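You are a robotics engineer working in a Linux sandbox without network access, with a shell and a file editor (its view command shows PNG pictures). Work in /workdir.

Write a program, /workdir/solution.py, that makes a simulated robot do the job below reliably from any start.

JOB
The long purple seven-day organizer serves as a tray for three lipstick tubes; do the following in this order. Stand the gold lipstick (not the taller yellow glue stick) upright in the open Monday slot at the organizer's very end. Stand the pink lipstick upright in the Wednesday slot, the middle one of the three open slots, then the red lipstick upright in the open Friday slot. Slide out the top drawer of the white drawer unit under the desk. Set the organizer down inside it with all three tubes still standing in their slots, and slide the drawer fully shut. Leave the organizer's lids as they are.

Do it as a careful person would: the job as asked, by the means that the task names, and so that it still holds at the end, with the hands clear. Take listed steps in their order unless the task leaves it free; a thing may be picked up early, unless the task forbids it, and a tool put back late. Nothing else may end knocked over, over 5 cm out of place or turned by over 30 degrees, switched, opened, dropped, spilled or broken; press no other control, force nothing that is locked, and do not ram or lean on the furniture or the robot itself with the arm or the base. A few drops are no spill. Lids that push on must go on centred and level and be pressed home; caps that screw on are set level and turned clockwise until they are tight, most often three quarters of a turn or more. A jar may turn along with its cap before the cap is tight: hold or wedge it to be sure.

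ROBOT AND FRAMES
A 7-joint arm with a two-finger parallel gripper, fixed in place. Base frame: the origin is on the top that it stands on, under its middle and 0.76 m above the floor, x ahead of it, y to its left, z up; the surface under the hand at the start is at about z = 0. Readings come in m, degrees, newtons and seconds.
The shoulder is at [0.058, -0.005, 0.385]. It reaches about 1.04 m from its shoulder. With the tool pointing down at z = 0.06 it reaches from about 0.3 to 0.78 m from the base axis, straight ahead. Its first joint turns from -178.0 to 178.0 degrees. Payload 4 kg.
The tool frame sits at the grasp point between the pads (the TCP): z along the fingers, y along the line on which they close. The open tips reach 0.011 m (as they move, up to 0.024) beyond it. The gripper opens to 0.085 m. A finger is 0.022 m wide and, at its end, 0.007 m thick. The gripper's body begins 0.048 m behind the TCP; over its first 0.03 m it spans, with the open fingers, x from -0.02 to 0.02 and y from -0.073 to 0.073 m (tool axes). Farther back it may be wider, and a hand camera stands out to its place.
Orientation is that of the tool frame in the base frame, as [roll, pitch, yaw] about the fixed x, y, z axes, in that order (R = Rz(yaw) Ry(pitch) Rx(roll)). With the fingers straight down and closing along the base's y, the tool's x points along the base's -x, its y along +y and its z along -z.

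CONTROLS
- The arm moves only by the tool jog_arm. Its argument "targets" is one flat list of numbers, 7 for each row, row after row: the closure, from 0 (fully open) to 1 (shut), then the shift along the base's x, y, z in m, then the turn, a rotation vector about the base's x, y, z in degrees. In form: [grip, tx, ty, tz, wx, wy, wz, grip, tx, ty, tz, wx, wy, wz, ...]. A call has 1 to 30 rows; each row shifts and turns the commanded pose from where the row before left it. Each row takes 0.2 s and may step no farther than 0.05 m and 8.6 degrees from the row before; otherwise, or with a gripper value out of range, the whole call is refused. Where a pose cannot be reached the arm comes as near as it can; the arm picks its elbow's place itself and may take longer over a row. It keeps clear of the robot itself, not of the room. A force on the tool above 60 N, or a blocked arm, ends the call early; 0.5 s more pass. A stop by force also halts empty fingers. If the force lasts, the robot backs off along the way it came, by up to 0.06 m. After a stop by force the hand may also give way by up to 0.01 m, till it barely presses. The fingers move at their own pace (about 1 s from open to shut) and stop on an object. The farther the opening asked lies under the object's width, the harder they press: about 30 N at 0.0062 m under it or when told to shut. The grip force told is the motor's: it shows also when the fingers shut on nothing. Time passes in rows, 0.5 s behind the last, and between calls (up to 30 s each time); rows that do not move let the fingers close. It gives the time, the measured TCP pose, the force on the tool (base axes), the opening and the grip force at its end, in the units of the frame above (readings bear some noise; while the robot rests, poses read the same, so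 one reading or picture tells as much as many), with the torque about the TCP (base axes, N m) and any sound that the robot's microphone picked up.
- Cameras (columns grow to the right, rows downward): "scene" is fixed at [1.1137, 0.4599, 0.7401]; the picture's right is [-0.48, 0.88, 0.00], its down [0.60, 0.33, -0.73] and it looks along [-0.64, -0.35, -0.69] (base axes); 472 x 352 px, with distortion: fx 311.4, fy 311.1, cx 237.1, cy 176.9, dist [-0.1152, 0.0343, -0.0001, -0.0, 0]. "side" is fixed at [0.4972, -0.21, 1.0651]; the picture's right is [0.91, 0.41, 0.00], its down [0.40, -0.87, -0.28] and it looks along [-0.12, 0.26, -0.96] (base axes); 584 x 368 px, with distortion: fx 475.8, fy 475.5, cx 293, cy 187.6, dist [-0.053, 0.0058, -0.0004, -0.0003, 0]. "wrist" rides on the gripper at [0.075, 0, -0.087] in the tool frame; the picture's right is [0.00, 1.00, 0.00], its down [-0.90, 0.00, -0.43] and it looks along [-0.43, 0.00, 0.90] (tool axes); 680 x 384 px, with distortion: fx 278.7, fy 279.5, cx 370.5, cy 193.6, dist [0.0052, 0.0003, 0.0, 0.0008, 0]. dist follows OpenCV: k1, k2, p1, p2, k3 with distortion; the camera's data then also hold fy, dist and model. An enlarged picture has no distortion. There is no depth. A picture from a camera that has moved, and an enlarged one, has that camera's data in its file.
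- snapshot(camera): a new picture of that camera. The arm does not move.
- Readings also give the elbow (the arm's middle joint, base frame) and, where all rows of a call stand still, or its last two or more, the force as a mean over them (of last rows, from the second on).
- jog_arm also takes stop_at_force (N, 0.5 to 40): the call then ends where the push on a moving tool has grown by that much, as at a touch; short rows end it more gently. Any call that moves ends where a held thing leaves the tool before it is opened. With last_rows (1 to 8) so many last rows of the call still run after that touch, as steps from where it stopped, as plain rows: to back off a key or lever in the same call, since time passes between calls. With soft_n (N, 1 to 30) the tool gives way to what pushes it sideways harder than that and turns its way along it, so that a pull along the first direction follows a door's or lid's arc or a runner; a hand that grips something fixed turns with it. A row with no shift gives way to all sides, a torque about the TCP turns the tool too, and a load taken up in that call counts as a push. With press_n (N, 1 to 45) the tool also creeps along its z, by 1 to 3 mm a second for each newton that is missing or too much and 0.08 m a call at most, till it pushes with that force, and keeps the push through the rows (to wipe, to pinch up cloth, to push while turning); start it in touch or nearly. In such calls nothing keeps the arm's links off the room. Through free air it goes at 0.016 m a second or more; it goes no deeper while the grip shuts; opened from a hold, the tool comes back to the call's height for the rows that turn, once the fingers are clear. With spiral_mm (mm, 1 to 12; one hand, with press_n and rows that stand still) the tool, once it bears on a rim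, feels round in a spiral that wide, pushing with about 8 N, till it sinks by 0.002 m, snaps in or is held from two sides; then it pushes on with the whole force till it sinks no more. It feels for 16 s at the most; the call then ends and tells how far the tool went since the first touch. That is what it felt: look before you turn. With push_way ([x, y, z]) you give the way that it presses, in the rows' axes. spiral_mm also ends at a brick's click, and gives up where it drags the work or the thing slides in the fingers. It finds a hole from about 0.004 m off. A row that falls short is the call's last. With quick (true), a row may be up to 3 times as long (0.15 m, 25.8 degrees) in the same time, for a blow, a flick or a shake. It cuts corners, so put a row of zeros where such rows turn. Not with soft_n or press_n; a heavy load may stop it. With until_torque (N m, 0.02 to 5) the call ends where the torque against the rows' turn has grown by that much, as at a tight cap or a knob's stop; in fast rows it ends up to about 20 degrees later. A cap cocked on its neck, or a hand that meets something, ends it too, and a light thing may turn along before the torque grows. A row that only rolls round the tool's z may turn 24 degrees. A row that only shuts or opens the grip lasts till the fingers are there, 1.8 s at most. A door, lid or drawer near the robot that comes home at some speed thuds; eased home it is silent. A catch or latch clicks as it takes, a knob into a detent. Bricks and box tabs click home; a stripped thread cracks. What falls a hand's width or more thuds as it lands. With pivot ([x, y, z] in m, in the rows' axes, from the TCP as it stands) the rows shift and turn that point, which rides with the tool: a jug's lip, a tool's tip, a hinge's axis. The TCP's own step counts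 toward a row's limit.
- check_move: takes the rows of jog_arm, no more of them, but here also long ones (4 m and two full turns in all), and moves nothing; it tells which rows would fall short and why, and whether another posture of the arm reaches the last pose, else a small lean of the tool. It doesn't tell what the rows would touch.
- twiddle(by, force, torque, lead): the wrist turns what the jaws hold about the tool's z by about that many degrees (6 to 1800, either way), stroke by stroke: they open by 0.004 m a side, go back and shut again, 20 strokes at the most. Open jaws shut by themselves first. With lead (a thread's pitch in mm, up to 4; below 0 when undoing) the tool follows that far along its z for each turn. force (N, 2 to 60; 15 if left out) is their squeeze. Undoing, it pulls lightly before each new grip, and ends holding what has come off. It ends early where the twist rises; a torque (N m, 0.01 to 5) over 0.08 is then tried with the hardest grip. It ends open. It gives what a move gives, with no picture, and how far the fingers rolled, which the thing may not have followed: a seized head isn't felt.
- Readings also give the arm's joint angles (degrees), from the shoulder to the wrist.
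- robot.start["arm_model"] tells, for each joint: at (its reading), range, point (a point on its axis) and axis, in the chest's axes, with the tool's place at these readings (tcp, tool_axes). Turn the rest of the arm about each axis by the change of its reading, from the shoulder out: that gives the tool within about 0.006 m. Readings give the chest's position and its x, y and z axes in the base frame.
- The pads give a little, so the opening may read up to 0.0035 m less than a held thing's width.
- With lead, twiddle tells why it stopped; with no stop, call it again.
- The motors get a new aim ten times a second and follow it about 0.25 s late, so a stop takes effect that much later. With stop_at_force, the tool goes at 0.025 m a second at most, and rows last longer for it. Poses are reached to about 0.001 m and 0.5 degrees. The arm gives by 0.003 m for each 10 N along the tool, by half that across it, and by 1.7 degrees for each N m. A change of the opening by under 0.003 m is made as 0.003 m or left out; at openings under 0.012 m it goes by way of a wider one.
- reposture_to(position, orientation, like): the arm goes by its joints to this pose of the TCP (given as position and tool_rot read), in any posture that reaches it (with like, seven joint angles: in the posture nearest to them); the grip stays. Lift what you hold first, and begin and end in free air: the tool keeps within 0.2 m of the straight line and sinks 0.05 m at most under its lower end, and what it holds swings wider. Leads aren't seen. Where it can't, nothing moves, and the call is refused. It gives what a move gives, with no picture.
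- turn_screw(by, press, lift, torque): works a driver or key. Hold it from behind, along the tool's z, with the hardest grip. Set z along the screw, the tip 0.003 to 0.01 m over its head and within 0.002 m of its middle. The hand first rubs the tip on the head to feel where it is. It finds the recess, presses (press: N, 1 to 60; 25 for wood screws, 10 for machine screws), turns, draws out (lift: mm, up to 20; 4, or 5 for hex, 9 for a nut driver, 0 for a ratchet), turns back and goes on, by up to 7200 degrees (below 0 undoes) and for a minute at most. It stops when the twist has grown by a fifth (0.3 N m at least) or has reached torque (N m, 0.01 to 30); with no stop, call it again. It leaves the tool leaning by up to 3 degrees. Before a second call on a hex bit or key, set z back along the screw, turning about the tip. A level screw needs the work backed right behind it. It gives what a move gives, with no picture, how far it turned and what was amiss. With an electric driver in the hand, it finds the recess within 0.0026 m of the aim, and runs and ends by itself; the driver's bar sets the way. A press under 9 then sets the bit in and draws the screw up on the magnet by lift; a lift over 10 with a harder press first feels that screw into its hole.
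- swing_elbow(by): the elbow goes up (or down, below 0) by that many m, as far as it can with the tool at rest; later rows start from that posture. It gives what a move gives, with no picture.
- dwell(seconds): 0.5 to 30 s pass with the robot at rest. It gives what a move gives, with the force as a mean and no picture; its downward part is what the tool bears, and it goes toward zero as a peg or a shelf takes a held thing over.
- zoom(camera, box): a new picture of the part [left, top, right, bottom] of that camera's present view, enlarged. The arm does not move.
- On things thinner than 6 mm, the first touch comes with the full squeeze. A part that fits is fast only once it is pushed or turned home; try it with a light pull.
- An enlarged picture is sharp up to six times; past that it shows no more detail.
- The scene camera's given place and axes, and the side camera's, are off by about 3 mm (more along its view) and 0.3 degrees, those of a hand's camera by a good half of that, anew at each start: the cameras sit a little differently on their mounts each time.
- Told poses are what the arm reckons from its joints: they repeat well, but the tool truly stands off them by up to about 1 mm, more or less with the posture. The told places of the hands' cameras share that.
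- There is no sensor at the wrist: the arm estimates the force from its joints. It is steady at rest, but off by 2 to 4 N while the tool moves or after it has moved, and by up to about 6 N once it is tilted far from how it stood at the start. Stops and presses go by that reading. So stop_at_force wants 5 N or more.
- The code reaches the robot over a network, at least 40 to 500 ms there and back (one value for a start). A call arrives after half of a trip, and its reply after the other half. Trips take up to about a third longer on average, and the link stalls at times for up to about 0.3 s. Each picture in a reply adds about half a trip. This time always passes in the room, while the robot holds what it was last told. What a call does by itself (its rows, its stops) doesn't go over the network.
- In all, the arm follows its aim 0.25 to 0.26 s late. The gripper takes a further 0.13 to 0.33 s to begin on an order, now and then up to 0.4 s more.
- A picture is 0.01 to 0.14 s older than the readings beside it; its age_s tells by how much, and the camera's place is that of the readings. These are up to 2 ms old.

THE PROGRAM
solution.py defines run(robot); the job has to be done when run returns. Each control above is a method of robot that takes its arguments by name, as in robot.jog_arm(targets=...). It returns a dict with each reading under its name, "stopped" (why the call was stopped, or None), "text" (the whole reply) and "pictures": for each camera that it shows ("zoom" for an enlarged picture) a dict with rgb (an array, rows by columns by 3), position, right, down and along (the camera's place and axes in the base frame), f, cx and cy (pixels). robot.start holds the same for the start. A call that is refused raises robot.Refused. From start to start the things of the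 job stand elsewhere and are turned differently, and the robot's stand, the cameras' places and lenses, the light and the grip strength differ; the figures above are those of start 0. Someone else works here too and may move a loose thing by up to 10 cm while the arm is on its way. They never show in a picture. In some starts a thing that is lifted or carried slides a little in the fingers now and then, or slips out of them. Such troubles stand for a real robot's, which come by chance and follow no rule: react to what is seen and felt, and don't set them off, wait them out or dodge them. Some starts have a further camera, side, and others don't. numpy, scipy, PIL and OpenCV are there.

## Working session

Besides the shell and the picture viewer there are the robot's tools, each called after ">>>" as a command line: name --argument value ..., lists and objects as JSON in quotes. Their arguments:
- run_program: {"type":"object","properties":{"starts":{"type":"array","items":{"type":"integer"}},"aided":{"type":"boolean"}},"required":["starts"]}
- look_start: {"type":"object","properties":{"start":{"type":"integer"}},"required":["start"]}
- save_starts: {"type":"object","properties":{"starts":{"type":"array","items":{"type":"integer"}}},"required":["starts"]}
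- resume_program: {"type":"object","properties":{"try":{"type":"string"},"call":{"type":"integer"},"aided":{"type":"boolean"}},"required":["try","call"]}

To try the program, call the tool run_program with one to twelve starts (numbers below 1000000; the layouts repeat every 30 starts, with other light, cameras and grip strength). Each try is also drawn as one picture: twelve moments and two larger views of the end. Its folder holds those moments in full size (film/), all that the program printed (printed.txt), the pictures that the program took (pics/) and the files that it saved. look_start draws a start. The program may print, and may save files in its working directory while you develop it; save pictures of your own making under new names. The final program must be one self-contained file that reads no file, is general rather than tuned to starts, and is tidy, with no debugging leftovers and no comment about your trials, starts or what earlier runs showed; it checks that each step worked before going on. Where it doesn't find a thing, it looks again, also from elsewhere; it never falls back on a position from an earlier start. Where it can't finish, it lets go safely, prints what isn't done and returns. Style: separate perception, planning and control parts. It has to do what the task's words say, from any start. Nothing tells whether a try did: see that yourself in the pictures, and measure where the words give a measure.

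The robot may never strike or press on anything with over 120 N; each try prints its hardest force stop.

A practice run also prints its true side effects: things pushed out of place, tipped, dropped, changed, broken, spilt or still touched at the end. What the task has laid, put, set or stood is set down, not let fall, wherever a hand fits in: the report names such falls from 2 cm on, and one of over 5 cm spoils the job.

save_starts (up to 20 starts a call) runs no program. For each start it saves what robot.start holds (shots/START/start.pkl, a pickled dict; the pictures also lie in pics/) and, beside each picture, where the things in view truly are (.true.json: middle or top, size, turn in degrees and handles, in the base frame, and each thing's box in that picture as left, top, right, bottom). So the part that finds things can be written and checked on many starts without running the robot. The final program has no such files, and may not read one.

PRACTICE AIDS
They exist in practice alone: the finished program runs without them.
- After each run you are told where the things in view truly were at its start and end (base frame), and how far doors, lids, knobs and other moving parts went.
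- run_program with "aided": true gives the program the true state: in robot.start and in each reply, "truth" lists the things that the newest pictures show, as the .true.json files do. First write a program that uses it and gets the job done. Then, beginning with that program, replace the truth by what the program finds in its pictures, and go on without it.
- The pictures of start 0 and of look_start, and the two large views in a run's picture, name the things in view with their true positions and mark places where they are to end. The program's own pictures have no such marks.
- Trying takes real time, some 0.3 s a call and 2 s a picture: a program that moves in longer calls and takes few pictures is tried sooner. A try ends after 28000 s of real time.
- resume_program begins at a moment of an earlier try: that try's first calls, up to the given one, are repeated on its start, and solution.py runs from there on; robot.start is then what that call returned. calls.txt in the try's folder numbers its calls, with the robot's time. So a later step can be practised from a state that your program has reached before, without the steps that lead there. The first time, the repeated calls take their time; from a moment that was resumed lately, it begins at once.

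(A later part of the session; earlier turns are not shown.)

```bash
cd /workdir && sed -n 1,620p solution.py
```

```text
"""Stand three lipsticks in a pill organizer and put the organizer away in the top drawer."""

import itertools

import cv2
import numpy as np
from scipy import ndimage
from scipy.optimize import least_squares
from scipy.spatial import cKDTree
from scipy.spatial.transform import Rotation


# ------------------------------------------------------------------ the robot and the things (metres, degrees)

MAX_OPENING, FINGER_WIDTH = 0.085, 0.022
CAMERA_PLACE = np.array([0.075, 0.0, -0.087])
SHOULDER_OUT, SHOULDER_Z, WRIST_TO_TCP = 0.058, 0.385, 0.31
WRIST_NEAREST, WRIST_FARTHEST = 0.26, 0.725
FLOOR_Z = -0.76

TUBE_LENGTH, TUBE_RADIUS = 0.075, 0.0108
FOOT_LENGTH, FOOT_RADIUS = 0.029, 0.0103

# Organizer frame: origin under its middle, x from Monday to Sunday, y toward the hinges.
TRAY_HALF_LENGTH, TRAY_HALF_WIDTH, TRAY_HEIGHT = 0.108, 0.02, 0.02
PITCH, SLOT_FLOOR = 0.031, 0.004
HINGE_Z, LID_LENGTH, LID_WIDTH, LID_OPEN = 0.021, 0.046, 0.0293, 125.0
SLOTS = {"gold": -3, "pink": -1, "red": 1}
THURSDAY = 0

# Handle frame: origin in the middle of the bar, x along it, y the way the drawer slides out.
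HANDLE_SPAN, HANDLE_RADIUS, HANDLE_STANDOFF, HANDLE_BEND = 0.12, 0.005, 0.034, 0.011
FRONT_THICKNESS, RIM_Z, DRAWER_FLOOR_Z, DRAWER_HALF_WIDTH = 0.0255, 0.074, -0.068, 0.235

# Soft bands of log(red / green) and log(blue / green): zero, full, full, zero.
COLOURS = {
    "purple": ((0.22, 0.32, 0.75, 0.9), (0.12, 0.28, 1.0, 1.2)),
    "pink": ((0.18, 0.26, 0.56, 0.68), (-0.27, -0.15, 0.18, 0.3)),
    "red": ((0.5, 0.68, 9.0, 10.0), (-0.62, -0.46, 0.35, 0.5)),
    "gold": ((0.0, 0.08, 0.48, 0.58), (-1.25, -1.05, -0.64, -0.48)),
    "brass": ((0.05, 0.12, 0.55, 0.7), (-2.5, -2.0, -0.58, -0.38)),
    "wood": ((0.05, 0.1, 0.4, 0.48), (-0.62, -0.52, -0.22, -0.14)),
    "white": ((-0.12, -0.06, 0.15, 0.21), (-0.32, -0.24, 0.08, 0.15)),
}


# ------------------------------------------------------------------ geometry

UP = np.array([0.0, 0.0, 1.0])


def unit(v):
    v = np.asarray(v, float)
    return v / np.linalg.norm(v)


def heading(angle):
    """Level unit vector at `angle` (degrees) from the base's x."""
    a = np.radians(angle)
    return np.array([np.cos(a), np.sin(a), 0.0])


def bearing(v):
    return float(np.degrees(np.arctan2(v[1], v[0])))


def wrap(angle):
    return (angle + 180.0) % 360.0 - 180.0


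def turn(axis, degrees):
    return Rotation.from_rotvec(unit(axis) * np.radians(degrees)).as_matrix()


def turn_onto(a, b):
    """The smallest turn that takes the direction a to b."""
    return Rotation.align_vectors([b], [a])[0].as_matrix()


def rotvec(matrix):
    return Rotation.from_matrix(matrix).as_rotvec()


def angle_between(a, b):
    return float(np.degrees(np.arccos(np.clip(unit(a) @ unit(b), -1.0, 1.0))))


def axes_along(z):
    """Right-handed axes with the given z and a level y."""
    z = unit(z)
    y = unit(np.cross(UP, z)) if abs(z[2]) < 0.99999 else np.array([0.0, 1.0, 0.0])
    return np.column_stack([np.cross(y, z), y, z])


def tool_axes(yaw, lean=0.0):
    """Fingers down with the camera toward `yaw`; `lean` swings the tips toward the camera's side."""
    x = heading(yaw)
    axes = np.column_stack([x, np.cross(-UP, x), -UP])
    return turn(axes[:, 1], lean) @ axes


class Pose:
    """A rigid placement: position p and axes R (as columns)."""

    def __init__(self, p, R=None):
        self.p = np.array(p, float)
        self.R = np.eye(3) if R is None else np.array(R, float)

    def __matmul__(self, other):
        return Pose(self.apply(other.p), self.R @ other.R)

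    def apply(self, points):
        return np.asarray(points, float) @ self.R.T + self.p

    def local(self, points):
        return (np.asarray(points, float) - self.p) @ self.R

    def inverse(self):
        return Pose(-self.p @ self.R, self.R.T)

    def shifted(self, shift):
        return Pose(self.p + shift, self.R)

    def nudged(self, change):
        """Shifted and turned in its own axes by (x, y, z, and a rotation vector in degrees)."""
        return self @ Pose(change[:3], Rotation.from_rotvec(np.radians(change[3:])).as_matrix())

    def toward(self, other, share):
        step = Rotation.from_rotvec(share * rotvec(other.R @ self.R.T)).as_matrix()
        return Pose(self.p + share * (other.p - self.p), step @ self.R)

    def gap(self, other):
        """Distance (m) and angle (degrees) to another pose."""
        return (float(np.linalg.norm(other.p - self.p)),
                float(np.degrees(np.linalg.norm(rotvec(other.R @ self.R.T)))))

    @property
    def yaw(self):
        return bearing(self.R[:, 0])

    @property
    def roll(self):
        """For a tool pose: the yaw as the arm's last joint feels it."""
        return wrap(self.yaw - bearing(self.p))

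    @property
    def tilt(self):
        return angle_between(self.R[:, 2], UP)


def level_pose(x, y, z, yaw):
    return Pose([x, y, z], turn(UP, yaw))


# ------------------------------------------------------------------ shapes, as lists of convex pieces

def box(xs, ys, zs):
    return np.array(list(itertools.product(xs, ys, zs)), float)


def rod(start, end, radius, sides=24, bevel=0.001):
    axes = axes_along(np.subtract(end, start))
    angles = np.linspace(0, 2 * np.pi, sides, endpoint=False)
    ring = np.outer(np.cos(angles), axes[:, 0]) + np.outer(np.sin(angles), axes[:, 1])
    inset = bevel * axes[:, 2]
    return np.vstack([(radius - bevel) * ring + start, radius * ring + start + inset,
                      (radius - bevel) * ring + end, radius * ring + end - inset])


def placed(shape, pose):
    return [pose.apply(piece) for piece in shape]


def dotted(corners, spacing=0.005):
    """Points that fill a box."""
    edges = corners[[4, 2, 1]] - corners[0]
    return corners[0] + box(*(np.linspace(0, 1, int(np.linalg.norm(edge) / spacing) + 2) for edge in edges)) @ edges


def lid_piece(day, angle):
    """The lid of a day (-3 is Monday), swung open by `angle`."""
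    hinge = Pose([day * PITCH, TRAY_HALF_WIDTH, HINGE_Z], turn([-1, 0, 0], angle))
    return hinge.apply(box((-LID_WIDTH / 2, LID_WIDTH / 2), (-LID_LENGTH, 0), (-0.0008, 0.0018)))


def handle_shape():
    bend = [(HANDLE_SPAN / 2 - HANDLE_BEND * (1 - np.sin(a)), -HANDLE_BEND * (1 - np.cos(a)), 0)
            for a in np.linspace(0, np.pi / 2, 3)]
    right = np.array(bend + [(HANDLE_SPAN / 2, -HANDLE_STANDOFF, 0)])
    spine = np.vstack([right[::-1] * [-1, 1, 1], right])
    return [rod(a, b, HANDLE_RADIUS, 12, 0.0) for a, b in zip(spine, spine[1:])]


def tip_reach(opening):
    """How far the finger tips stand beyond the TCP."""
    return np.sqrt(0.057 ** 2 - (opening / 2 - 0.005) ** 2) - 0.032


def finger_boxes(opening):
    """Both fingers with their linkage, as (x, y, z) ranges in the tool frame."""
    half, tip = opening / 2, tip_reach(opening)
    right = [((-0.011, 0.011), (half, half + 0.008), (tip - 0.018, tip)),
             ((-0.011, 0.011), (half, half + 0.014), (tip - 0.036, tip - 0.018)),
             ((-0.014, 0.014), (half, half + 0.026), (tip - 0.046, tip - 0.036)),
             ((-0.02, 0.02), (min(half, 0.02), half + 0.034), (-0.05, tip - 0.046)),
             ((-0.02, 0.02), (0.012, max(half + 0.034, 0.06)), (-0.078, -0.048))]
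    return right + [(x, (-y[1], -y[0]), z) for x, y, z in right]


HAND_BOXES = [((-0.02, 0.02), (-0.04, 0.04), (-0.078, -0.062)),
              ((-0.038, 0.038), (-0.062, 0.062), (-0.1, -0.078)),
              ((-0.046, 0.046), (-0.046, 0.046), (-0.35, -0.1)),
              ((0.0, 0.097), (-0.018, 0.018), (-0.12, -0.074)),
              ((0.0, 0.085), (-0.048, 0.048), (-0.2, -0.135))]
TUBE = [rod((0, 0, 0), (0, 0, FOOT_LENGTH), FOOT_RADIUS),
        rod((0, 0, FOOT_LENGTH), (0, 0, TUBE_LENGTH), TUBE_RADIUS)]
TUBE_TOP = [rod((0, 0, TUBE_LENGTH - 0.002), (0, 0, TUBE_LENGTH), TUBE_RADIUS)]
TRAY_BODY = box((-TRAY_HALF_LENGTH, TRAY_HALF_LENGTH), (-TRAY_HALF_WIDTH, TRAY_HALF_WIDTH), (0, TRAY_HEIGHT))
TRAY = [TRAY_BODY] + [lid_piece(day, LID_OPEN * (day in SLOTS.values())) for day in range(-3, 4)]
HANDLE = handle_shape()
TUBE_POINTS = np.vstack([rod((0, 0, z), (0, 0, z + 0.005), TUBE_RADIUS, 12, 0.0)[::2] for z in np.linspace(0, 0.07, 8)])
TRAY_POINTS = np.vstack([dotted(piece) for piece in TRAY])


def slot_floor(tray, day):
    return tray.apply([day * PITCH, 0, SLOT_FLOOR])


def foot_in_slot(tray, colour, tube):
    offset = tray.local(tube.p) - [SLOTS[colour] * PITCH, 0, SLOT_FLOOR]
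    return bool(np.all(np.abs(offset) < [0.007, 0.011, 0.009]))


# ------------------------------------------------------------------ perception: pictures

class View:
    """One picture with its camera's place and lens; `hand` is the tool's pose and opening."""

    def __init__(self, picture, hand=None):
        self.rgb = np.asarray(picture["rgb"], np.float32)
        self.height, self.width = self.rgb.shape[:2]
        axes = np.column_stack([picture["right"], picture["down"], picture["along"]])
        self.pose = Pose(picture["position"], Rotation.from_matrix(axes).as_matrix())
        self.focal = np.array([picture["f"], picture.get("fy", picture["f"])], float)
        self.centre = np.array([picture["cx"], picture["cy"]], float) - 0.5
        self.dist = np.array(picture.get("dist", np.zeros(5)), float)
        self.maps = {}
        self.fingers = np.zeros((self.height, self.width), bool)
        if hand:
            self.fingers = self.silhouette([hand[0].apply(box(*ranges)) for ranges in finger_boxes(hand[1])])

    def _distort(self, xy):
        k1, k2, p1, p2, k3 = self.dist
        x, y = xy[..., 0], xy[..., 1]
        r2 = np.minimum(x * x + y * y, 2.5)
        gain = 1 + r2 * (k1 + r2 * (k2 + r2 * k3))
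        return np.stack([x * gain + 2 * p1 * x * y + p2 * (r2 + 2 * x * x),
                         y * gain + 2 * p2 * x * y + p1 * (r2 + 2 * y * y)], -1)

    def project(self, points):
        """Pixels (column, row) of points in the base frame; those behind the camera land far outside."""
        local = self.pose.local(points)
        xy = np.clip(local[..., :2] / np.maximum(local[..., 2:], 0.002), -12, 12)
        return self._distort(xy) * self.focal + self.centre

    def rays(self, pixels):
        seen = (np.asarray(pixels, float) - self.centre) / self.focal
        xy = seen.copy()
        for _ in range(8):
            xy += seen - self._distort(xy)
        return np.concatenate([xy, np.ones_like(xy[..., :1])], -1) @ self.pose.R.T

    def on_level(self, pixels, z):
        """Where the pixels' rays meet the level z."""
        rays = self.rays(pixels)
        return self.pose.p + rays * (z - self.pose.p[2]) / np.minimum(rays[..., 2:], -1e-3)

    def pixel_size(self, point):
        return max(self.pose.local(point)[2], 0.01) / self.focal[0]

    def rgb_at(self, pixels):
        return np.stack([sample(self.rgb[..., channel], pixels) for channel in range(3)], -1)

    def colour(self, name):
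        """How well each pixel matches a named colour, from 0 to 1."""
        if name not in self.maps:
            logs = np.log(cv2.GaussianBlur(self.rgb, (0, 0), 0.7) + 8)
            bands = [np.interp(logs[..., channel] - logs[..., 1], band, (0, 1, 1, 0))
                     for channel, band in zip((0, 2), COLOURS[name])]
            self.maps[name] = (bands[0] * bands[1]).astype(np.float32)
        return self.maps[name]

    def silhouette(self, pieces, margin=0):
        mask = np.zeros((self.height, self.width), np.uint8)
        for piece in pieces:
            hull = cv2.convexHull(self.project(piece).astype(np.float32))
            cv2.fillConvexPoly(mask, np.round(hull * 8).astype(np.int32), 1, shift=3)
        return grown(mask, margin)


def grown(mask, pixels):
    """A mask widened, or narrowed for a negative count, by so many pixels."""
    size = 2 * abs(int(round(pixels))) + 1
    change = cv2.dilate if pixels > 0 else cv2.erode
    return change(mask.astype(np.uint8), cv2.getStructuringElement(cv2.MORPH_ELLIPSE, (size, size))) > 0


def sample(image, pixels, outside=0.0):
    """Values of a per-pixel map at fractional pixels."""
    return ndimage.map_coordinates(image.astype(np.float32, copy=False), [pixels[..., 1], pixels[..., 0]],
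                                   order=1, cval=outside)


# ------------------------------------------------------------------ perception: fitting shapes to pictures

def outline(view, shape, pose, spacing=3.0):
    """Points on the shape's outline (in its own frame), and the outward normals in the picture."""
    hulls = []
    for piece in shape:
        pixels = view.project(pose.apply(piece))
        order = cv2.convexHull(pixels.astype(np.float32), returnPoints=False).ravel()
        edges = np.roll(pixels[order], -1, 0) - pixels[order]
        lengths = np.linalg.norm(edges, axis=1) + 1e-9
        hulls.append((piece[order], pixels[order], edges[:, ::-1] * [1, -1] / lengths[:, None], lengths))
    points, normals, owners = [], [], []
    for owner, (corners, _, outward, lengths) in enumerate(hulls):
        ends = np.r_[0, np.cumsum(np.minimum(lengths, 1000))]
        steps = np.interp(np.arange(spacing / 2, ends[-1], spacing), ends, np.arange(len(ends)))
        edge, share = steps.astype(int), (steps % 1)[:, None]
        points.append((1 - share) * corners[edge] + share * np.roll(corners, -1, 0)[edge])
        normals.append(outward[edge])
        owners.append(np.full(len(edge), owner))
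    points, normals, owners = np.vstack(points), np.vstack(normals), np.concatenate(owners)
    pixels = view.project(pose.apply(points))
    keep = np.ones(len(points), bool)
    for beyond in (0.7, 3.0):
        for owner, (_, corners, outward, _) in enumerate(hulls):
            depth = (pixels + beyond * normals) @ outward.T - np.sum(corners * outward, 1)
            keep &= (depth.max(1) > 0) | (owners == owner)
    return points[keep], normals[keep]


def find_edges(view, colour, pixels, normals, reach, hidden):
    """Search along the normals for an edge where the colour ends: offsets in pixels, and weights."""
    step, side = 0.5, 4
    offsets = np.arange(-reach - side * step, reach + side * step + 0.1, step)
    lines = pixels[:, None] + offsets[:, None] * normals[:, None]
    rgb = view.rgb_at(lines)

    def either_side(values):
        sums = np.cumsum(values, 1) / side
        return sums[:, side:-side] - sums[:, :-2 * side], sums[:, 2 * side:] - sums[:, side:-side]

    inner, outer = either_side(sample(view.colour(colour), lines))
    contrast = np.linalg.norm(np.subtract(*either_side(np.log(rgb + 20))), axis=-1)
    strength = np.tanh(contrast / 0.3) * (1 - 0.9 * outer) * (0.4 + 0.6 * inner)
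    strength[np.add(*either_side(sample(hidden, lines, outside=1.0))) > 0.01] = 0
    best = np.argmax(strength * np.exp(-0.5 * (offsets[side:-side] / reach) ** 2), 1)
    rows = np.arange(len(pixels))
    profile = rgb[rows[:, None], best[:, None] + np.arange(2 * side + 1)]
    profile -= profile[:, -1:]
    covered = np.sum(profile * profile[:, :1], -1) / (np.sum(profile[:, :1] ** 2, -1) + 1.0)
    found = offsets[best] + step * (np.clip(covered, 0, 1).sum(1) - 0.5)
    return found, np.where(strength[rows, best] > 0.2, strength[rows, best], 0.0)


def fit(views, shape, pose, colour, freedom, reach=0.008, hidden=None):
    """Move a shape until its outline follows the colour's border in all views.

    `freedom` is how far it may be off along and about each of its own axes (0 fixes that one),
    `reach` how far from the outline the border is looked for at first.
    """
    free = np.flatnonzero(freedom)
    scale = np.eye(6)[free] * np.array(freedom, float)
    hidden = hidden or [view.fingers for view in views]
    change = np.zeros(len(free))

    for share in (1.0, 0.6, 0.3, 0.15, 0.1):
        guess, matches = pose.nudged(change @ scale), []
        for view, blind in zip(views, hidden):
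            points, normals = outline(view, shape, guess)
            if len(points):
                pixels = view.project(guess.apply(points))
                span = float(np.clip(share * reach / view.pixel_size(guess.p), 2.0, 40.0))
                offsets, weights = find_edges(view, colour, pixels, normals, span, blind)
                good = weights > 0
                weights = weights[good] * np.sqrt(min(1.0, 60 / (good.sum() + 1)))
                targets = np.sum(pixels * normals, 1) + offsets
                matches.append((view, points[good], normals[good], targets[good], weights, 0.25 * span))

        def residuals(values):
            moved, parts = pose.nudged(values @ scale), [values]
            for view, points, normals, targets, weights, softness in matches:
                miss = np.sum(view.project(moved.apply(points)) * normals, 1) - targets
                parts.append(weights * np.sign(miss) * softness * np.sqrt(np.log1p((miss / softness) ** 2)) / 0.5)
            return np.concatenate(parts)

        change = least_squares(residuals, change, max_nfev=12, xtol=1e-3).x
    return pose.nudged(change @ scale)


def agreement(view, shape, pose, colour, covered=False):
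    """The share of the shape that is in sight, and how much better it matches the colour than its surround."""
    pieces = placed(shape, pose)
    mask = view.silhouette(pieces)
    inner = grown(mask, -1)
    shown = inner & ~(view.fingers | covered)
    ring = grown(mask, np.clip(0.004 / view.pixel_size(pose.p), 3, 12)) & ~grown(mask, 1) & ~view.fingers
    if shown.sum() < 8 or not ring.any():
        return 0.0, 0.0
    in_frame = sample(np.ones_like(mask), view.project(np.vstack(pieces))).mean()
    match = view.colour(colour)
    return in_frame * shown.sum() / inner.sum(), match[shown].mean() - match[ring].mean()


def edge_support(view, shape, pose, hidden):
    """How much of the shape's visible outline lies on edges of any colour, from 0 to 1."""
    points, normals = outline(view, shape, pose, spacing=2.0)
    lines = view.project(pose.apply(points))[:, None] + np.arange(-2.5, 2.6)[:, None] * normals[:, None]
    lines = lines[sample(hidden, lines, outside=1.0).max(1) < 0.01]
    logs = np.log(view.rgb_at(lines) + 20)
    contrast = np.linalg.norm(logs[:, 3:] - logs[:, :-3], axis=-1).max(1)
    return float(np.clip((contrast - 0.08) / 0.15, 0, 1).sum() / max(len(lines), 0.4 * len(points), 1))


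# ------------------------------------------------------------------ perception: the organizer

def blobs(mask, least):
    """Pixels (column, row) of the mask's connected parts with at least so many pixels, largest first."""
    count, labels, stats, _ = cv2.connectedComponentsWithStats(mask.astype(np.uint8))
    order = sorted(range(1, count), key=lambda k: -stats[k, cv2.CC_STAT_AREA])
    return [np.argwhere(labels == k)[:, ::-1] for k in order if stats[k, cv2.CC_STAT_AREA] >= least]


def before_tray(view):
    """The pixels where a finger or a tube may hide the organizer."""
    tubes = sum(view.colour(name) for name in SLOTS) > 0.5
    return view.fingers | grown(grown(tubes, -2), 3)


def tray_overlap(view, tray, hidden):
    """Overlap, from 0 to 1, of the organizer's silhouette with the purple pixels on and around it."""
    model = view.silhouette(placed(TRAY, tray))
    around = view.silhouette([tray.apply(box((-0.19, 0.19), (-0.06, 0.08), (0, 0.03)))]) | model
    purple = view.colour("purple") > 0.1
    return (model & purple & ~hidden).sum() / max(((model | purple) & around & ~hidden).sum(), 200)


def find_tray(view, levels, expected=None):
    """The organizer standing on one of the levels, or None."""
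    hidden = before_tray(view)
    guesses = [expected] if expected else []
    purple = grown(view.colour("purple") > 0.5, -1) & ~view.fingers
    for pixels, level in itertools.product(blobs(grown(purple, 5), 300)[:2], levels):
        pixels = pixels[purple[pixels[:, 1], pixels[:, 0]]]
        points = view.on_level(pixels, level + TRAY_HEIGHT)
        middle = points.mean(0)
        axis = bearing(np.linalg.eigh(np.cov(points[:, :2].T))[1][:, 1])
        for flip in (0, 180):
            poses = [level_pose(middle[0], middle[1], level, axis + flip + skew).nudged([x, y, 0, 0, 0, 0])
                     for skew in (-12, 0, 12) for x in np.arange(-0.06, 0.061, 0.015) for y in (-0.016, -0.004)]
            guesses.append(max(poses, key=lambda pose: tray_overlap(view, pose, hidden)))
    poses = [fit([view], TRAY, guess, "purple", (0.01, 0.01, 0.003, 0, 0, 6), reach=0.012) for guess in guesses]
    scores = [tray_overlap(view, pose, hidden) + 0.04 * (guess is expected) for pose, guess in zip(poses, guesses)]
    if max(scores, default=0.0) < 0.62:
        return None
    best = fit([view], TRAY, poses[int(np.argmax(scores))], "purple", (0.005, 0.005, 0.005, 0, 0, 3), reach=0.003)
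    return best if agreement(view, TRAY, best, "purple")[0] > 0.45 else None


def held_tray(view, expected):
    """The organizer between the fingers, which may have sagged or tipped since it was at `expected`."""
    hidden = before_tray(view)
    changes = itertools.product(np.arange(0.0, 0.021, 0.004), range(-24, 25, 4))
    guesses = [expected.nudged([0, 0, -sag, 0, tip, 0]) for sag, tip in changes]
    guess = max(guesses, key=lambda pose: tray_overlap(view, pose, hidden))
    return fit([view], TRAY, guess, "purple", (0.003, 0.002, 0.004, 0, 3, 0), reach=0.003)


def camera_offset(tools, trays):
    """How far the hand's camera sits off its told place, from where the organizer on the desk seemed to be."""
    model = np.vstack([np.hstack([np.eye(3)[:, :2], tool.R]) for tool in tools])
    return np.linalg.lstsq(model, np.concatenate([tray.p for tray in trays]), rcond=None)[0][2:]


def lid_angle(view, tray, day, tubes):
    """How far the shut lid of a day has come open, judged by its edges."""
    angles = np.arange(0.0, 70.0, 2.5)
    hidden = view.fingers | view.silhouette([piece for tube in tubes for piece in placed(TUBE, tube)], 2)
    scores = [edge_support(view, [lid_piece(day, angle)], tray, hidden) + 0.05 * (angle == 0) for angle in angles]
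    return float(angles[np.argmax(scores)])


def lip_rise(view, tray, day):
    """How much higher the lip of a lid stands than the lips of the shut lids on either side of it."""
    lip = np.array([day * PITCH, TRAY_HALF_WIDTH - LID_LENGTH, HINGE_Z])
    steps, places = np.arange(-0.004, 0.004, 0.0002), []
    for middle in (-2 * PITCH - 0.006, 0.0, 2 * PITCH + 0.006):
        lines = lip + box(middle + np.linspace(-0.006, 0.006, 13), steps, [0.0]).reshape(13, -1, 3)
        rgb = view.rgb_at(view.project(tray.apply(lines))).mean(0)
        slope = np.diff(rgb[:, 2] - rgb[:, 1])
        places.append(np.average(steps[1:], weights=(slope - slope.max() / 2).clip(0) + 1e-9))
    eye = tray.local(view.pose.p) - lip
    return float(((places[0] + places[2]) / 2 - places[1]) * eye[2] / eye[1])


# ------------------------------------------------------------------ perception: the tubes

# The ways in which a tube may rest: the freedom that it has then, and how unlikely that way is.
STANDING, LYING = ((0.005, 0.005, 0, 0, 0, 0), 0.0), ((0, 0.008, 0.008, 10, 0, 0), 0.0)
SLUMPED, LEANING = ((0.004, 0.004, 0.003, 8, 8, 0), 0.05), ((0.006, 0.006, 0.006, 12, 12, 0), 0.1)


def tube_pose(middle, axis):
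    return Pose(middle - axis * TUBE_LENGTH / 2, axes_along(axis))


def tube_middle(tube):
    return tube.apply([0, 0, TUBE_LENGTH / 2])


def tube_votes(view, colour, middles, axes):
    """For many guesses at once: how much more of the colour is inside their outline than around it."""
    rays = middles - view.pose.p
    rays /= np.linalg.norm(rays, axis=1, keepdims=True)
    side = np.cross(axes, rays) + 1e-9
    side /= np.linalg.norm(side, axis=1, keepdims=True)
    past_end = np.cross(rays, side) * (np.abs(np.sum(axes * rays, 1, keepdims=True)) + 0.6) * TUBE_RADIUS
    stations = [middles + share * TUBE_LENGTH * axes for share in np.linspace(-0.45, 0.45, 6)]
    inner = [p + k * TUBE_RADIUS * side for p in stations for k in (-0.55, 0, 0.55)]
    outer = [p + k * TUBE_RADIUS * side for p in stations for k in (-1.6, 1.6)]
    outer += [middles + k * (TUBE_LENGTH / 2 * axes + past_end) for k in (-1, 1, -1, 1)]
    match = np.where(view.fingers, 0.3, view.colour(colour))
    inside, outside = (sample(match, view.project(np.array(points)), 0.3).mean(0) for points in (inner, outer))
    return inside - outside


def best_tube_guesses(views, colour, middles, axes, count):
    """The few best of many tube poses, given as arrays of middles and axes that broadcast together."""
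    middles, axes = (array.reshape(-1, 3) for array in np.broadcast_arrays(middles, axes))
    scores, guesses = np.mean([tube_votes(view, colour, middles, axes) for view in views], 0), []
    while len(guesses) < count and scores.max(initial=0.0) > 0.3:
        k = int(np.argmax(scores))
        guesses.append(tube_pose(middles[k], axes[k]))
        scores[np.linalg.norm(middles - middles[k], axis=1) < 0.02] = 0
    return guesses


def colour_seeds(view, colour):
    seeds = np.argwhere(grown(view.colour(colour) > 0.5, -1) & ~view.fingers)[:, ::-1]
    return seeds[::len(seeds) // 1500 + 1]


def resting_guesses(view, colour, levels, tray):
    """Likely poses of a tube that stands, lies or is upright in a slot, each with its way to rest."""
    seeds, guesses = colour_seeds(view, colour), []
    flat = [[heading(angle)] for angle in range(0, 180, 15)]
    for level in levels:
        stand = best_tube_guesses([view], colour, view.on_level(seeds, level + TUBE_LENGTH / 2), UP, 3)
        lie = best_tube_guesses([view], colour, view.on_level(seeds, level + TUBE_RADIUS), flat, 2)
        guesses += [(guess, STANDING) for guess in stand] + [(guess, LYING) for guess in lie]
    if tray:
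        middles = np.array([slot_floor(tray, day) + TUBE_LENGTH / 2 * UP for day in SLOTS.values()])
        guesses += [(guess, STANDING) for guess in best_tube_guesses([view], colour, middles, UP, 1)]
    return guesses


def leaning_guesses(views, colour, levels, tray):
    """Likely poses of a tube that rests on other things at any slant. It takes two views to tell them."""
    heights = [level + height for level in levels for height in np.arange(0.012, 0.045, 0.006)]
    middles = np.vstack([view.on_level(colour_seeds(view, colour), z) for view in views for z in heights])
    middles = middles[sum(sample(view.colour(colour), view.project(middles)) for view in views) > len(views) - 0.5]
    middles = np.unique(np.round(middles / 0.006), axis=0) * 0.006
    axes = np.array([[turn(heading(way), tilt) @ UP] for tilt in (22, 44, 66, 88) for way in range(0, 360, 20)])
    middles = middles[::len(middles) // 600 + 1]
    guesses = [(guess, LEANING) for guess in best_tube_guesses(views, colour, middles, axes, 2)]
    if tray:
        axes = np.array([[turn(heading(way), tilt) @ UP] for tilt in range(20, 60, 6) for way in range(0, 360, 10)])
        mouths = tray.apply([[day * PITCH, 0, TRAY_HEIGHT] for day in SLOTS.values()])
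        guesses += [(guess, SLUMPED) for guess in best_tube_guesses(views, colour, mouths + 0.023 * axes, axes, 1)]
    return guesses


def tube_score(views, tube, colour):
    """How well colour and edges bear a tube out, in the views that show enough of it."""
    scores = []
    for view in views:
        share, match = agreement(view, TUBE, tube, colour, covered=view.colour("purple") > 0.5)
        if share > 0.45:
            scores.append(0.6 * match + 0.4 * edge_support(view, TUBE, tube, view.fingers))
    return sum(scores) / max(len(scores), min(len(views), 1.25))


def tube_in_slot(view, tray, colour):
    """The tube if it stands upright in its slot, else None. Its sides may mirror the organizer's colour."""
    guess = Pose(slot_floor(tray, SLOTS[colour]), tray.R)
    for reach in (0.008, 0.003):
        guess = fit([view], TUBE, guess, colour, (0.003, 0.005, 0, 0, 0, 0), reach)
    share, purple = agreement(view, TUBE, guess, "purple")
    whole, top = (edge_support(view, shape, guess, view.fingers) for shape in (TUBE, TUBE_TOP))
    upright = share > 0.6 and purple < 0.05 and whole > 0.72 and top > 0.77
    return guess if upright and foot_in_slot(tray, colour, guess) else None


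def find_tube(views, colour, levels, tray):
    """The tube of that colour as two or more views show it, or None. Plain ways to rest are preferred to a slant."""
    guesses = [guess for view in views for guess in resting_guesses(view, colour, levels, tray)]
    guesses = sorted(guesses, key=lambda guess: -tube_score(views, guess[0], colour))[:6]
    guesses += leaning_guesses(views, colour, levels, tray)
    poses = [fit(views, TUBE, guess, colour, freedom, reach=0.006) for guess, (freedom, _) in guesses]
    scores = [tube_score(views, pose, colour) - odds for pose, (_, (_, odds)) in zip(poses, guesses)]
    return poses[int(np.argmax(scores))] if max(scores, default=0.0) > 0.6 else None


def follow_tube(view, colour, expected):
    """The tube near where it is expected, at the same height and slant, or None."""
    middle = tube_middle(expected)
    middles = view.on_level(colour_seeds(view, colour), middle[2])
    middles = middles[np.linalg.norm(middles - middle, axis=1) < 0.13]
    guesses = [expected] + best_tube_guesses([view], colour, middles, expected.R[:, 2], 2)
```

```bash
cd /workdir && cat parts/80_job.py
```

```text
# ------------------------------------------------------------------ control: the job

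HAND_OVER, WIDE_OPEN = 0.145, 0.3
MOST_LID_REPAIRS = 4


class Job:
    """The steps of the job. Each one checks its result and raises Trouble where it has gone wrong."""

    def __init__(self, robot):
        self.arm = Arm(robot)
        self.eye = Eye(robot, self.arm)
        self.world = World()
        self.done, self.lid_ajar, self.lid_repairs = False, False, 0

    # -- getting about

    def way_to(self, goal):
        return route(self.world.room(), self.arm.aim, goal, hand_boxes(self.arm.width, self.world.load()))

    def travel(self, goal, speed=0.2):
        if np.isinf(self.world.room().risk([goal], hand_boxes(self.arm.width))):
            raise Trouble(f"there is no room for the hand at {goal.p.round(3)}")
        for pose in self.way_to(goal):
            self.arm.go(pose, speed)

    def straighten(self):
        """Swing the empty hand away from the stand's post, lift it high up and give the arm its plain posture."""
        arm = self.arm
        for home, joints in home_poses(arm.aim.p):
            swung = level_pose(0, 0, max(0.0, 0.25 - arm.aim.p[2]), bearing(home.p) - bearing(arm.aim.p)) @ arm.aim
            for goal in (swung, Pose(home.p, swung.R)):
                for pose in self.way_to(goal):
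                    arm.move(pose)
            if arm.reposture(home, joints):
                return
        raise Trouble("the arm finds no way into its plain posture")

    def look_from(self, tool):
        self.travel(tool)
        return self.eye.look()

    def first_in_reach(self, tools, purpose, hover=0.0):
        """The first of the poses that the arm can get to, by way of a stop `hover` above it."""
        for tool in tools[:20]:
            if self.arm.reaches(*self.way_to(tool.shifted(hover * UP)), tool):
                return tool
        raise Trouble(f"there is no clear way to {purpose}")

    def look_at(self, point, yaws, leans=(0, 15, 30)):
        tools = close_views(self.world.room(), self.arm.aim, point, yaws, leans)
        return self.look_from(self.first_in_reach(tools, "a close look"))

    # -- keeping track of the things

    def places_to_search(self):
        world = self.world
        if world.tray:
            yield world.tray.p
        if world.drawer:
            yield world.drawer.at(0, -0.15, 0)
        for view in self.eye.fixed_views():
            tray = find_tray(view, world.levels())
            if tray:
                yield tray.p
        for way in (20, 45, 0):
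            yield 0.55 * heading(way)

    def survey(self):
        """Look from high up, at one place after another, until the organizer, the edge and the tubes are known."""
        world, found, all_views = self.world, None, []
        for focus in self.places_to_search():
            self.straighten()
            self.arm.open(0.02)
            views = [self.look_from(tool) for tool in lookouts(focus)]
            all_views += views
            found = next(filter(None, (find_tray(view, world.levels(), world.tray) for view in views)), found)
            world.tray = found or world.tray
            world.edge = world.edge or find_desk_edge(views, focus)
            for colour in world.waiting():
                tube, before = find_tube(views, colour, world.levels(), found), world.loose.get(colour)
                if tube and not (before and np.linalg.norm(tube_middle(tube) - tube_middle(before)) < 0.02):
                    world.loose[colour] = tube
            if found and world.edge and len(world.tubes()) == len(SLOTS):
                break
        else:
            raise Trouble("not all of the things are in sight")
        known = placed(TRAY, found) + [piece for tube in world.tubes().values() for piece in placed(TUBE, tube)]
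        world.clutter = find_clutter(all_views + list(self.eye.fixed_views()), found.p, known, world.edge)
        for colour, tube in list(world.loose.items()):
            world.note_tube(colour, tube)
            if colour in world.loose and not world.stands_free(tube):
                self.inspect_tube(colour)

    def track_tray(self, view):
        """Note where the view shows the organizer; returns how far that is from where it was."""
        world = self.world
        tray = find_tray(view, world.levels(), world.tray)
        if tray is None:
            raise Trouble("the organizer is not where it was")
        distance, angle = world.tray.gap(tray)
        world.tray = tray
        return distance + np.radians(angle) * TRAY_HALF_LENGTH

    def calibrate(self):
        """Measure the hand camera's offset by seeing the organizer from two sides."""
        tools, trays = [], []
        for side in (50, -50):
            self.track_tray(self.look_at(self.world.tray.p, [bearing(self.world.tray.p) + side]))
            tools.append(self.arm.pose)
            trays.append(self.world.tray)
        offset = camera_offset(tools, trays)
        if np.any(np.abs(offset) > [0.007, 0.006, 0.012]):
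            raise Trouble("the organizer was not at the same place in two views")
        self.eye.offset, self.eye.calibrated = offset, True
        self.world.tray = trays[-1].shifted(-tools[-1].R @ offset)

    def inspect_tray(self):
        """Look at the organizer from near by, and note which tubes stand in their slots."""
        world = self.world
        for _ in range(3):
            view = self.look_at(world.tray.p, (world.tray.yaw + 90, world.tray.yaw - 90))
            if self.track_tray(view) < 0.03:
                break
        for colour in [colour for colour in SLOTS if colour not in world.loose]:
            tube = tube_in_slot(view, world.tray, colour)
            if tube:
                world.note_tube(colour, tube)
            elif colour in world.seated:
                self.inspect_tube(colour)
        return view

    def inspect_tube(self, colour):
        """Measure a tube that may lie or lean from two sides, and tell its cap from its foot."""
        world, views = self.world, []
        middle = tube_middle(world.tubes()[colour])
        world.forget_tube(colour)
        for side in (50, -50):
            view = self.look_at(middle - 0.03 * UP, bearing(middle) + side + np.array([0, 20, -20]), (0, 30))
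            views.append(self.eye.zoom(view, middle, 0.13))
        tube = find_tube(views, colour, world.levels(), world.tray)
        if tube is None:
            raise Trouble(f"the {colour} tube is not where it was")
        tube = fit(views, TUBE, tube, colour, (0.003, 0.003, 0.003, 5, 5, 0), reach=0.003)
        world.note_tube(colour, cap_first(views[-1], tube, colour) if tube.tilt > 50 else tube)

    # -- the tubes

    def hover_over_tube(self, colour):
        """Bring the open hand over the tube, following it if it has been moved; returns the gripping pose."""
        world = self.world
        for _ in range(4):
            tube = world.loose[colour]
            openings = dict(tube_grips(world, colour))
            tool = self.first_in_reach(list(openings), f"the {colour} tube", 0.06)
            self.arm.open(openings[tool])
            seen = follow_tube(self.look_from(tool.shifted(0.06 * UP)), colour, tube)
            if seen is None:
                break
            world.loose[colour] = seen
            if seen.gap(tube)[0] < 0.007:
                return tool.shifted(seen.p - tube.p)
        world.forget_tube(colour)
        raise Trouble(f"the {colour} tube is not where it was")

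    def take_tube(self, colour):
        arm, world = self.arm, self.world
        tool = self.hover_over_tube(colour)
        tube = world.loose.pop(colour)
        arm.go(tool.shifted(0.05 * UP), 0.05)
        arm.go(tool, 0.025, stop_at_force=8)
        arm.grip(2 * TUBE_RADIUS, TUBE_SQUEEZE)
        world.held, world.grip = colour, arm.pose.inverse() @ tube
        world.grip.p[1] = 0.0
        arm.go(tool.shifted(0.04 * UP), 0.06)
        self.look_at_hold()

    def look_at_hold(self):
        """See whether the load has shifted between the fingers; returns the view."""
        view, tool, world = self.eye.look(), self.arm.pose, self.world
        expected = tool @ world.grip
        seen = held_tray(view, expected) if world.held == "tray" else held_tube(view, tool, world.held, expected)
        world.grip = tool.inverse() @ seen
        return view

    def release_tube(self):
        """Let go of the tube and wipe the pads down along it. Returns False, holding it again, if it clings."""
        arm, world = self.arm, self.world
        rest = arm.pose @ world.grip
        arm.open(RELEASE_OPENING)
        arm.move(arm.aim.shifted(-0.004 * UP), 0.012, stop_at_force=6)
        arm.go(arm.aim.shifted(0.035 * UP), 0.04)
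        if tube_clings(self.eye.look(), arm.pose, arm.width, world.held, world.grip, rest):
            arm.grip(2 * TUBE_RADIUS, TUBE_SQUEEZE)
            return False
        world.held = None
        arm.go(arm.aim.shifted(0.035 * UP), 0.06)
        return True

    def set_tube_aside(self):
        """Put the held tube on a free part of the desk."""
        arm, world = self.arm, self.world
        tool = self.first_in_reach(aside_poses(world.room(), world.edge, arm.aim, world.grip), "a free place", 0.04)
        self.travel(tool.shifted(0.04 * UP), 0.12)
        self.look_at_hold()
        colour, tube = world.held, arm.aim @ world.grip
        if tube.tilt < 50:
            arm.go(standing(arm.aim, world.grip, tube.p * [1, 1, 0] + 0.02 * UP), 0.05)
        arm.touch_down(0.05)
        tube = arm.pose @ world.grip
        if not self.release_tube():
            raise Trouble(f"the {colour} tube clings to a finger")
        world.loose[colour] = Pose(tube.p * [1, 1, 0]) if tube.tilt < 50 else tube

    def hover_over_slot(self, day):
        """Carry the held tube over its slot, following the organizer if it has been moved."""
        arm, world = self.arm, self.world
        for _ in range(4):
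            tools = slot_poses(world.room(), arm.aim, world.grip, world.tray, day)
            tool = self.first_in_reach(tools, "the slot", 0.09)
            self.travel(tool.shifted(0.09 * UP), 0.12)
            if self.track_tray(self.look_at_hold()) < 0.01:
                arm.go(standing(arm.aim, world.grip, slot_floor(world.tray, day) + 0.035 * UP), 0.06)
                if self.track_tray(self.look_at_hold()) < 0.006:
                    return
        raise Trouble("the organizer does not stay in one place")

    def insert_tube(self, colour):
        arm, world, day = self.arm, self.world, SLOTS[colour]
        for _ in range(3):
            self.hover_over_slot(day)
            arm.go(standing(arm.aim, world.grip, slot_floor(world.tray, day) + 0.024 * UP), 0.03)
            touched = arm.touch_down(0.05)
            self.track_tray(self.eye.look())
            tube = arm.pose @ world.grip
            if touched and foot_in_slot(world.tray, colour, tube) and self.release_tube():
                world.note_tube(colour, Pose(tube.p))
                return
            arm.go(arm.aim.shifted(0.05 * UP), 0.05)
        raise Trouble(f"the {colour} tube does not go into its slot")

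    def seat_tube(self, colour):
        """Stand a tube in its slot, or on the desk first if it needs a better grip or its turn has not come."""
        world = self.world
        world.unseat(colour)
        self.take_tube(colour)
        if world.strays() or colour != world.waiting()[0] or not is_firm_grip(world.grip):
            self.set_tube_aside()
            self.straighten()
            return
        self.insert_tube(colour)
        self.inspect_tray()
        if colour not in world.seated:
            raise Trouble(f"the {colour} tube is not standing in its slot")

    # -- the drawer

    def look_at_drawer(self, drawer, out):
        return self.look_from(drawer_view(self.world.room(), self.arm.width, drawer, out))

    def find_drawer(self):
        world = self.world
        self.arm.open(MAX_OPENING)
        for tool in front_views(world.edge, world.tray.p):
            views = [self.look_from(tool)]
            handle = find_top_handle(views[0], world.edge)
            if handle:
                views.append(self.look_at_drawer(Drawer(handle), 0.1))
                for reach in (0.01, 0.004):
                    handle = fit(views, HANDLE, handle, "brass", (0.01, 0.01, 0.01, 0, 0, 2), reach)
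                if drawer_travel(views[1], handle) is not None:
                    world.drawer = Drawer(handle)
                    return
        raise Trouble("the top drawer's handle is not in sight")

    def read_drawer(self):
        drawer = self.world.drawer
        for out in (0.08, 0.0):
            pulled = drawer_travel(self.look_at_drawer(drawer, out), drawer.shut)
            if pulled is not None:
                drawer.pulled = pulled
                return
        raise Trouble("the top drawer's handle is not in sight")

    def slide_drawer(self, way_in, width, target):
        """Grip the drawer and slide it until it stands out by `target`; the last bit home goes by feel."""
        arm, drawer = self.arm, self.world.drawer
        far, near, grip = way_in(drawer)
        begin, way = drawer.pulled, np.sign(target - drawer.pulled)
        arm.open(width + 0.02)
        self.travel(far)
        arm.go(near, 0.12)
        try:
            arm.go(grip, 0.025, stop_at_force=8)
            arm.grip(width)
            start = arm.pose.p
            for speed in (0.05, 0.03):
                left = way * (max(target, 0.015) - drawer.pulled)
                if left > 0.003:
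                    arm.move(arm.aim.shifted(way * left * drawer.out), speed, loaded=True)
                    arm.check_hold()
                    drawer.pulled = begin + (arm.pose.p - start) @ drawer.out
            if target == 0:
                arm.move(arm.aim.shifted(-0.06 * drawer.out), 0.012, loaded=True, stop_at_force=12)
                drawer.pulled = begin + (arm.pose.p - start) @ drawer.out
        finally:
            arm.move(arm.pose, 0.05)
            arm.open(width + 0.02)
            for pose, speed in zip(way_in(drawer)[1::-1], (0.05, 0.12)):
                arm.move(pose, speed)
        self.read_drawer()

    def open_drawer(self):
        """Start the drawer by its handle, then take it by its rim, which stays within reach."""
        if self.world.drawer is None:
            self.find_drawer()
        drawer = self.world.drawer
        if drawer.pulled < HAND_OVER - 0.02:
            self.slide_drawer(handle_grip, 2 * HANDLE_RADIUS, HAND_OVER)
        if HAND_OVER - 0.02 <= drawer.pulled < WIDE_OPEN - 0.02:
            self.slide_drawer(rim_grip, FRONT_THICKNESS, WIDE_OPEN)
        if drawer.pulled < WIDE_OPEN - 0.02:
            raise Trouble("the drawer has not come out far enough")

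    def close_drawer(self):
        drawer = self.world.drawer
        if drawer.pulled > HAND_OVER + 0.01:
            self.slide_drawer(rim_grip, FRONT_THICKNESS, HAND_OVER - 0.01)
        if drawer.pulled <= HAND_OVER + 0.01:
            self.slide_drawer(handle_grip, 2 * HANDLE_RADIUS, 0.0)
        if drawer.pulled > 0.003:
            raise Trouble("the drawer is not shut")

    # -- the organizer

    def find_spot(self):
        drawer = self.world.drawer
        view = self.look_at_drawer(drawer, -0.17)
        spots = ranked((20 * (1 - bareness(view, spot)) + 0.1 * k, spot) for k, spot in enumerate(drawer_spots(drawer)))
        if bareness(view, spots[0]) < 0.85:
            raise Trouble("there is no free place in the drawer")
        return spots[0]

    def grip_tray(self, higher=0.0):
        """Close the fingers on the organizer's middle, following it if it has been moved; returns the pose."""
        arm, world = self.arm, self.world
        arm.open(TRAY_OPENING)
        for _ in range(4):
            tool = self.first_in_reach(tray_grips(world.room("tray"), world.tray), "the organizer", 0.09)
            if self.track_tray(self.look_from(tool.shifted(0.09 * UP))) < 0.006:
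                break
        else:
            raise Trouble("the organizer does not stay in one place")
        tool = min(tray_grips(world.room("tray"), world.tray), key=lambda pose: pose.gap(tool)[1])
        arm.go(tool.shifted(0.085 * UP), 0.05)
        arm.go(tool.shifted(higher * UP), 0.025, stop_at_force=8)
        arm.grip(TRAY_GRIP_WIDTH)
        world.held, world.grip = "tray", arm.pose.inverse() @ world.tray
        return tool.shifted(higher * UP)

    def release_tray(self):
        self.world.held = None
        self.arm.open(TRAY_OPENING)
        self.arm.go(self.arm.aim.shifted(0.1 * UP), 0.06)

    def take_tray(self):
        tool, self.lid_repairs = self.grip_tray(), 0
        self.arm.go(tool.shifted(0.03 * UP), 0.04)
        self.look_at_hold()
        sag, tip = (tool @ self.world.grip).gap(self.world.tray)
        if sag > 0.007 or tip > 6:
            raise Trouble("the organizer has slid in the fingers")

    def set_tray_down(self, spot):
        """Carry the held organizer to a place, either end first, and stand it there."""
        arm, world = self.arm, self.world
        ways = [spot.nudged([0, 0, 0.03, 0, 0, flip]) for flip in (0, 180)]
        above = min(ways, key=lambda pose: abs((pose @ world.grip.inverse()).roll))
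        self.travel(above @ world.grip.inverse(), 0.08)
        self.look_at_hold()
        if (arm.pose @ world.grip).tilt > 3:
            arm.go(above @ world.grip.inverse(), 0.03)
        if not arm.touch_down(0.05):
            raise Trouble("the organizer found nothing to stand on")
        tray = arm.pose @ world.grip
        world.tray = level_pose(*tray.p[:2], spot.p[2], tray.yaw)
        self.release_tray()

    def lower_lid(self):
        arm = self.arm
        above, *sweep = lid_sweep(self.world.tray)
        arm.open(TRAY_OPENING)
        self.travel(above)
        for pose in sweep:
            if arm.move(pose, 0.015, stop_at_force=6):
                break
        arm.move(arm.aim.shifted(0.085 * UP), 0.05)

    def latch_lid(self):
        """Grip the organizer high up and let the fingers slide down it, which draws the lid's lip into its catch."""
        arm, start = self.arm, self.grip_tray(0.009).p
        for _ in range(16):
            arm.move(arm.aim.shifted(0.003 * pushing_way(start)), 0.015, loaded=True)
            if arm.pose.p[2] < start[2] - 0.0065 or arm.push[2] > 42:
                break
        arm.move(arm.pose, 0.02)
        self.release_tray()

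    def tray_is_in_order(self):
        """Check the tubes, and shut the Thursday lid again if the fingers have lifted it."""
        world = self.world
        while True:
            view = self.inspect_tray()
            if len(world.seated) < len(SLOTS):
                return False
            gaping = lid_angle(view, world.tray, THURSDAY, world.tubes().values()) > 11
            self.lid_ajar = gaping or lip_rise(view, world.tray, THURSDAY) > 0.0018
            if not self.lid_ajar or self.lid_repairs == MOST_LID_REPAIRS:
                return True
            self.lid_repairs += 1
            if gaping:
                self.lower_lid()
            else:
                self.latch_lid()

    # -- the whole

    def step(self):
        """Do what is next."""
        world = self.world
        if world.edge is None or len(world.tubes()) < len(SLOTS):
            self.survey()
        elif not self.eye.calibrated:
            self.calibrate()
        elif world.waiting():
            self.seat_tube(next_tube(world))
        elif not world.stowed:
            self.open_drawer()
            spot = self.find_spot()
            self.straighten()
            if self.tray_is_in_order():
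                self.take_tray()
                self.set_tray_down(spot)
        elif world.drawer.pulled < WIDE_OPEN - 0.02 or self.tray_is_in_order():
            self.close_drawer()
            self.done = True

    def let_go(self):
        """Put down what the hand still holds, open it and lift it clear."""
        arm, world = self.arm, self.world
        arm.wait(1.0)
        if arm.holding:
            try:
                if world.held == "tray":
                    self.set_tray_down(world.tray)
                else:
                    self.set_tube_aside()
            except Trouble:
                if arm.holding:
                    arm.move(arm.aim.shifted(-0.3 * UP), 0.025, stop_at_force=6)
        opening = max(arm.width, (arm.gripped or 0.0) + 0.016)
        world.held = None
        arm.open(opening)
        arm.move(Pose([*arm.aim.p[:2], max(arm.aim.p[2], 0.16)], arm.aim.R), 0.06)

    def recover(self):
        self.let_go()
        if self.world.drawer:
            self.read_drawer()
        self.straighten()
        if self.world.tray and not (self.world.stowed and self.world.drawer.pulled < WIDE_OPEN - 0.02):
            try:
                self.inspect_tray()
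            except Trouble:
                self.survey()

    def undone(self):
        world = self.world
        steps = [f"standing the {colour} tube in its slot" for colour in world.waiting()]
        steps += [] if world.tray and world.stowed else ["putting the organizer in the drawer"]
        return ", ".join(steps + ["shutting the drawer on it"])


def run(robot):
    job, troubles, upset = Job(robot), 0, False
    for _ in range(40):
        try:
            if upset:
                job.recover()
            else:
                job.step()
            upset = False
        except (Trouble, robot.Refused) as trouble:
            print(f"Trouble: {trouble}")
            troubles, upset = troubles + 1, True
        if job.done:
            print("Not done: latching the Thursday lid again." if job.lid_ajar else "The job is done.")
            return
        if troubles > 10:
            break
    job.let_go()
    print(f"Not done: {job.undone()}.")
```

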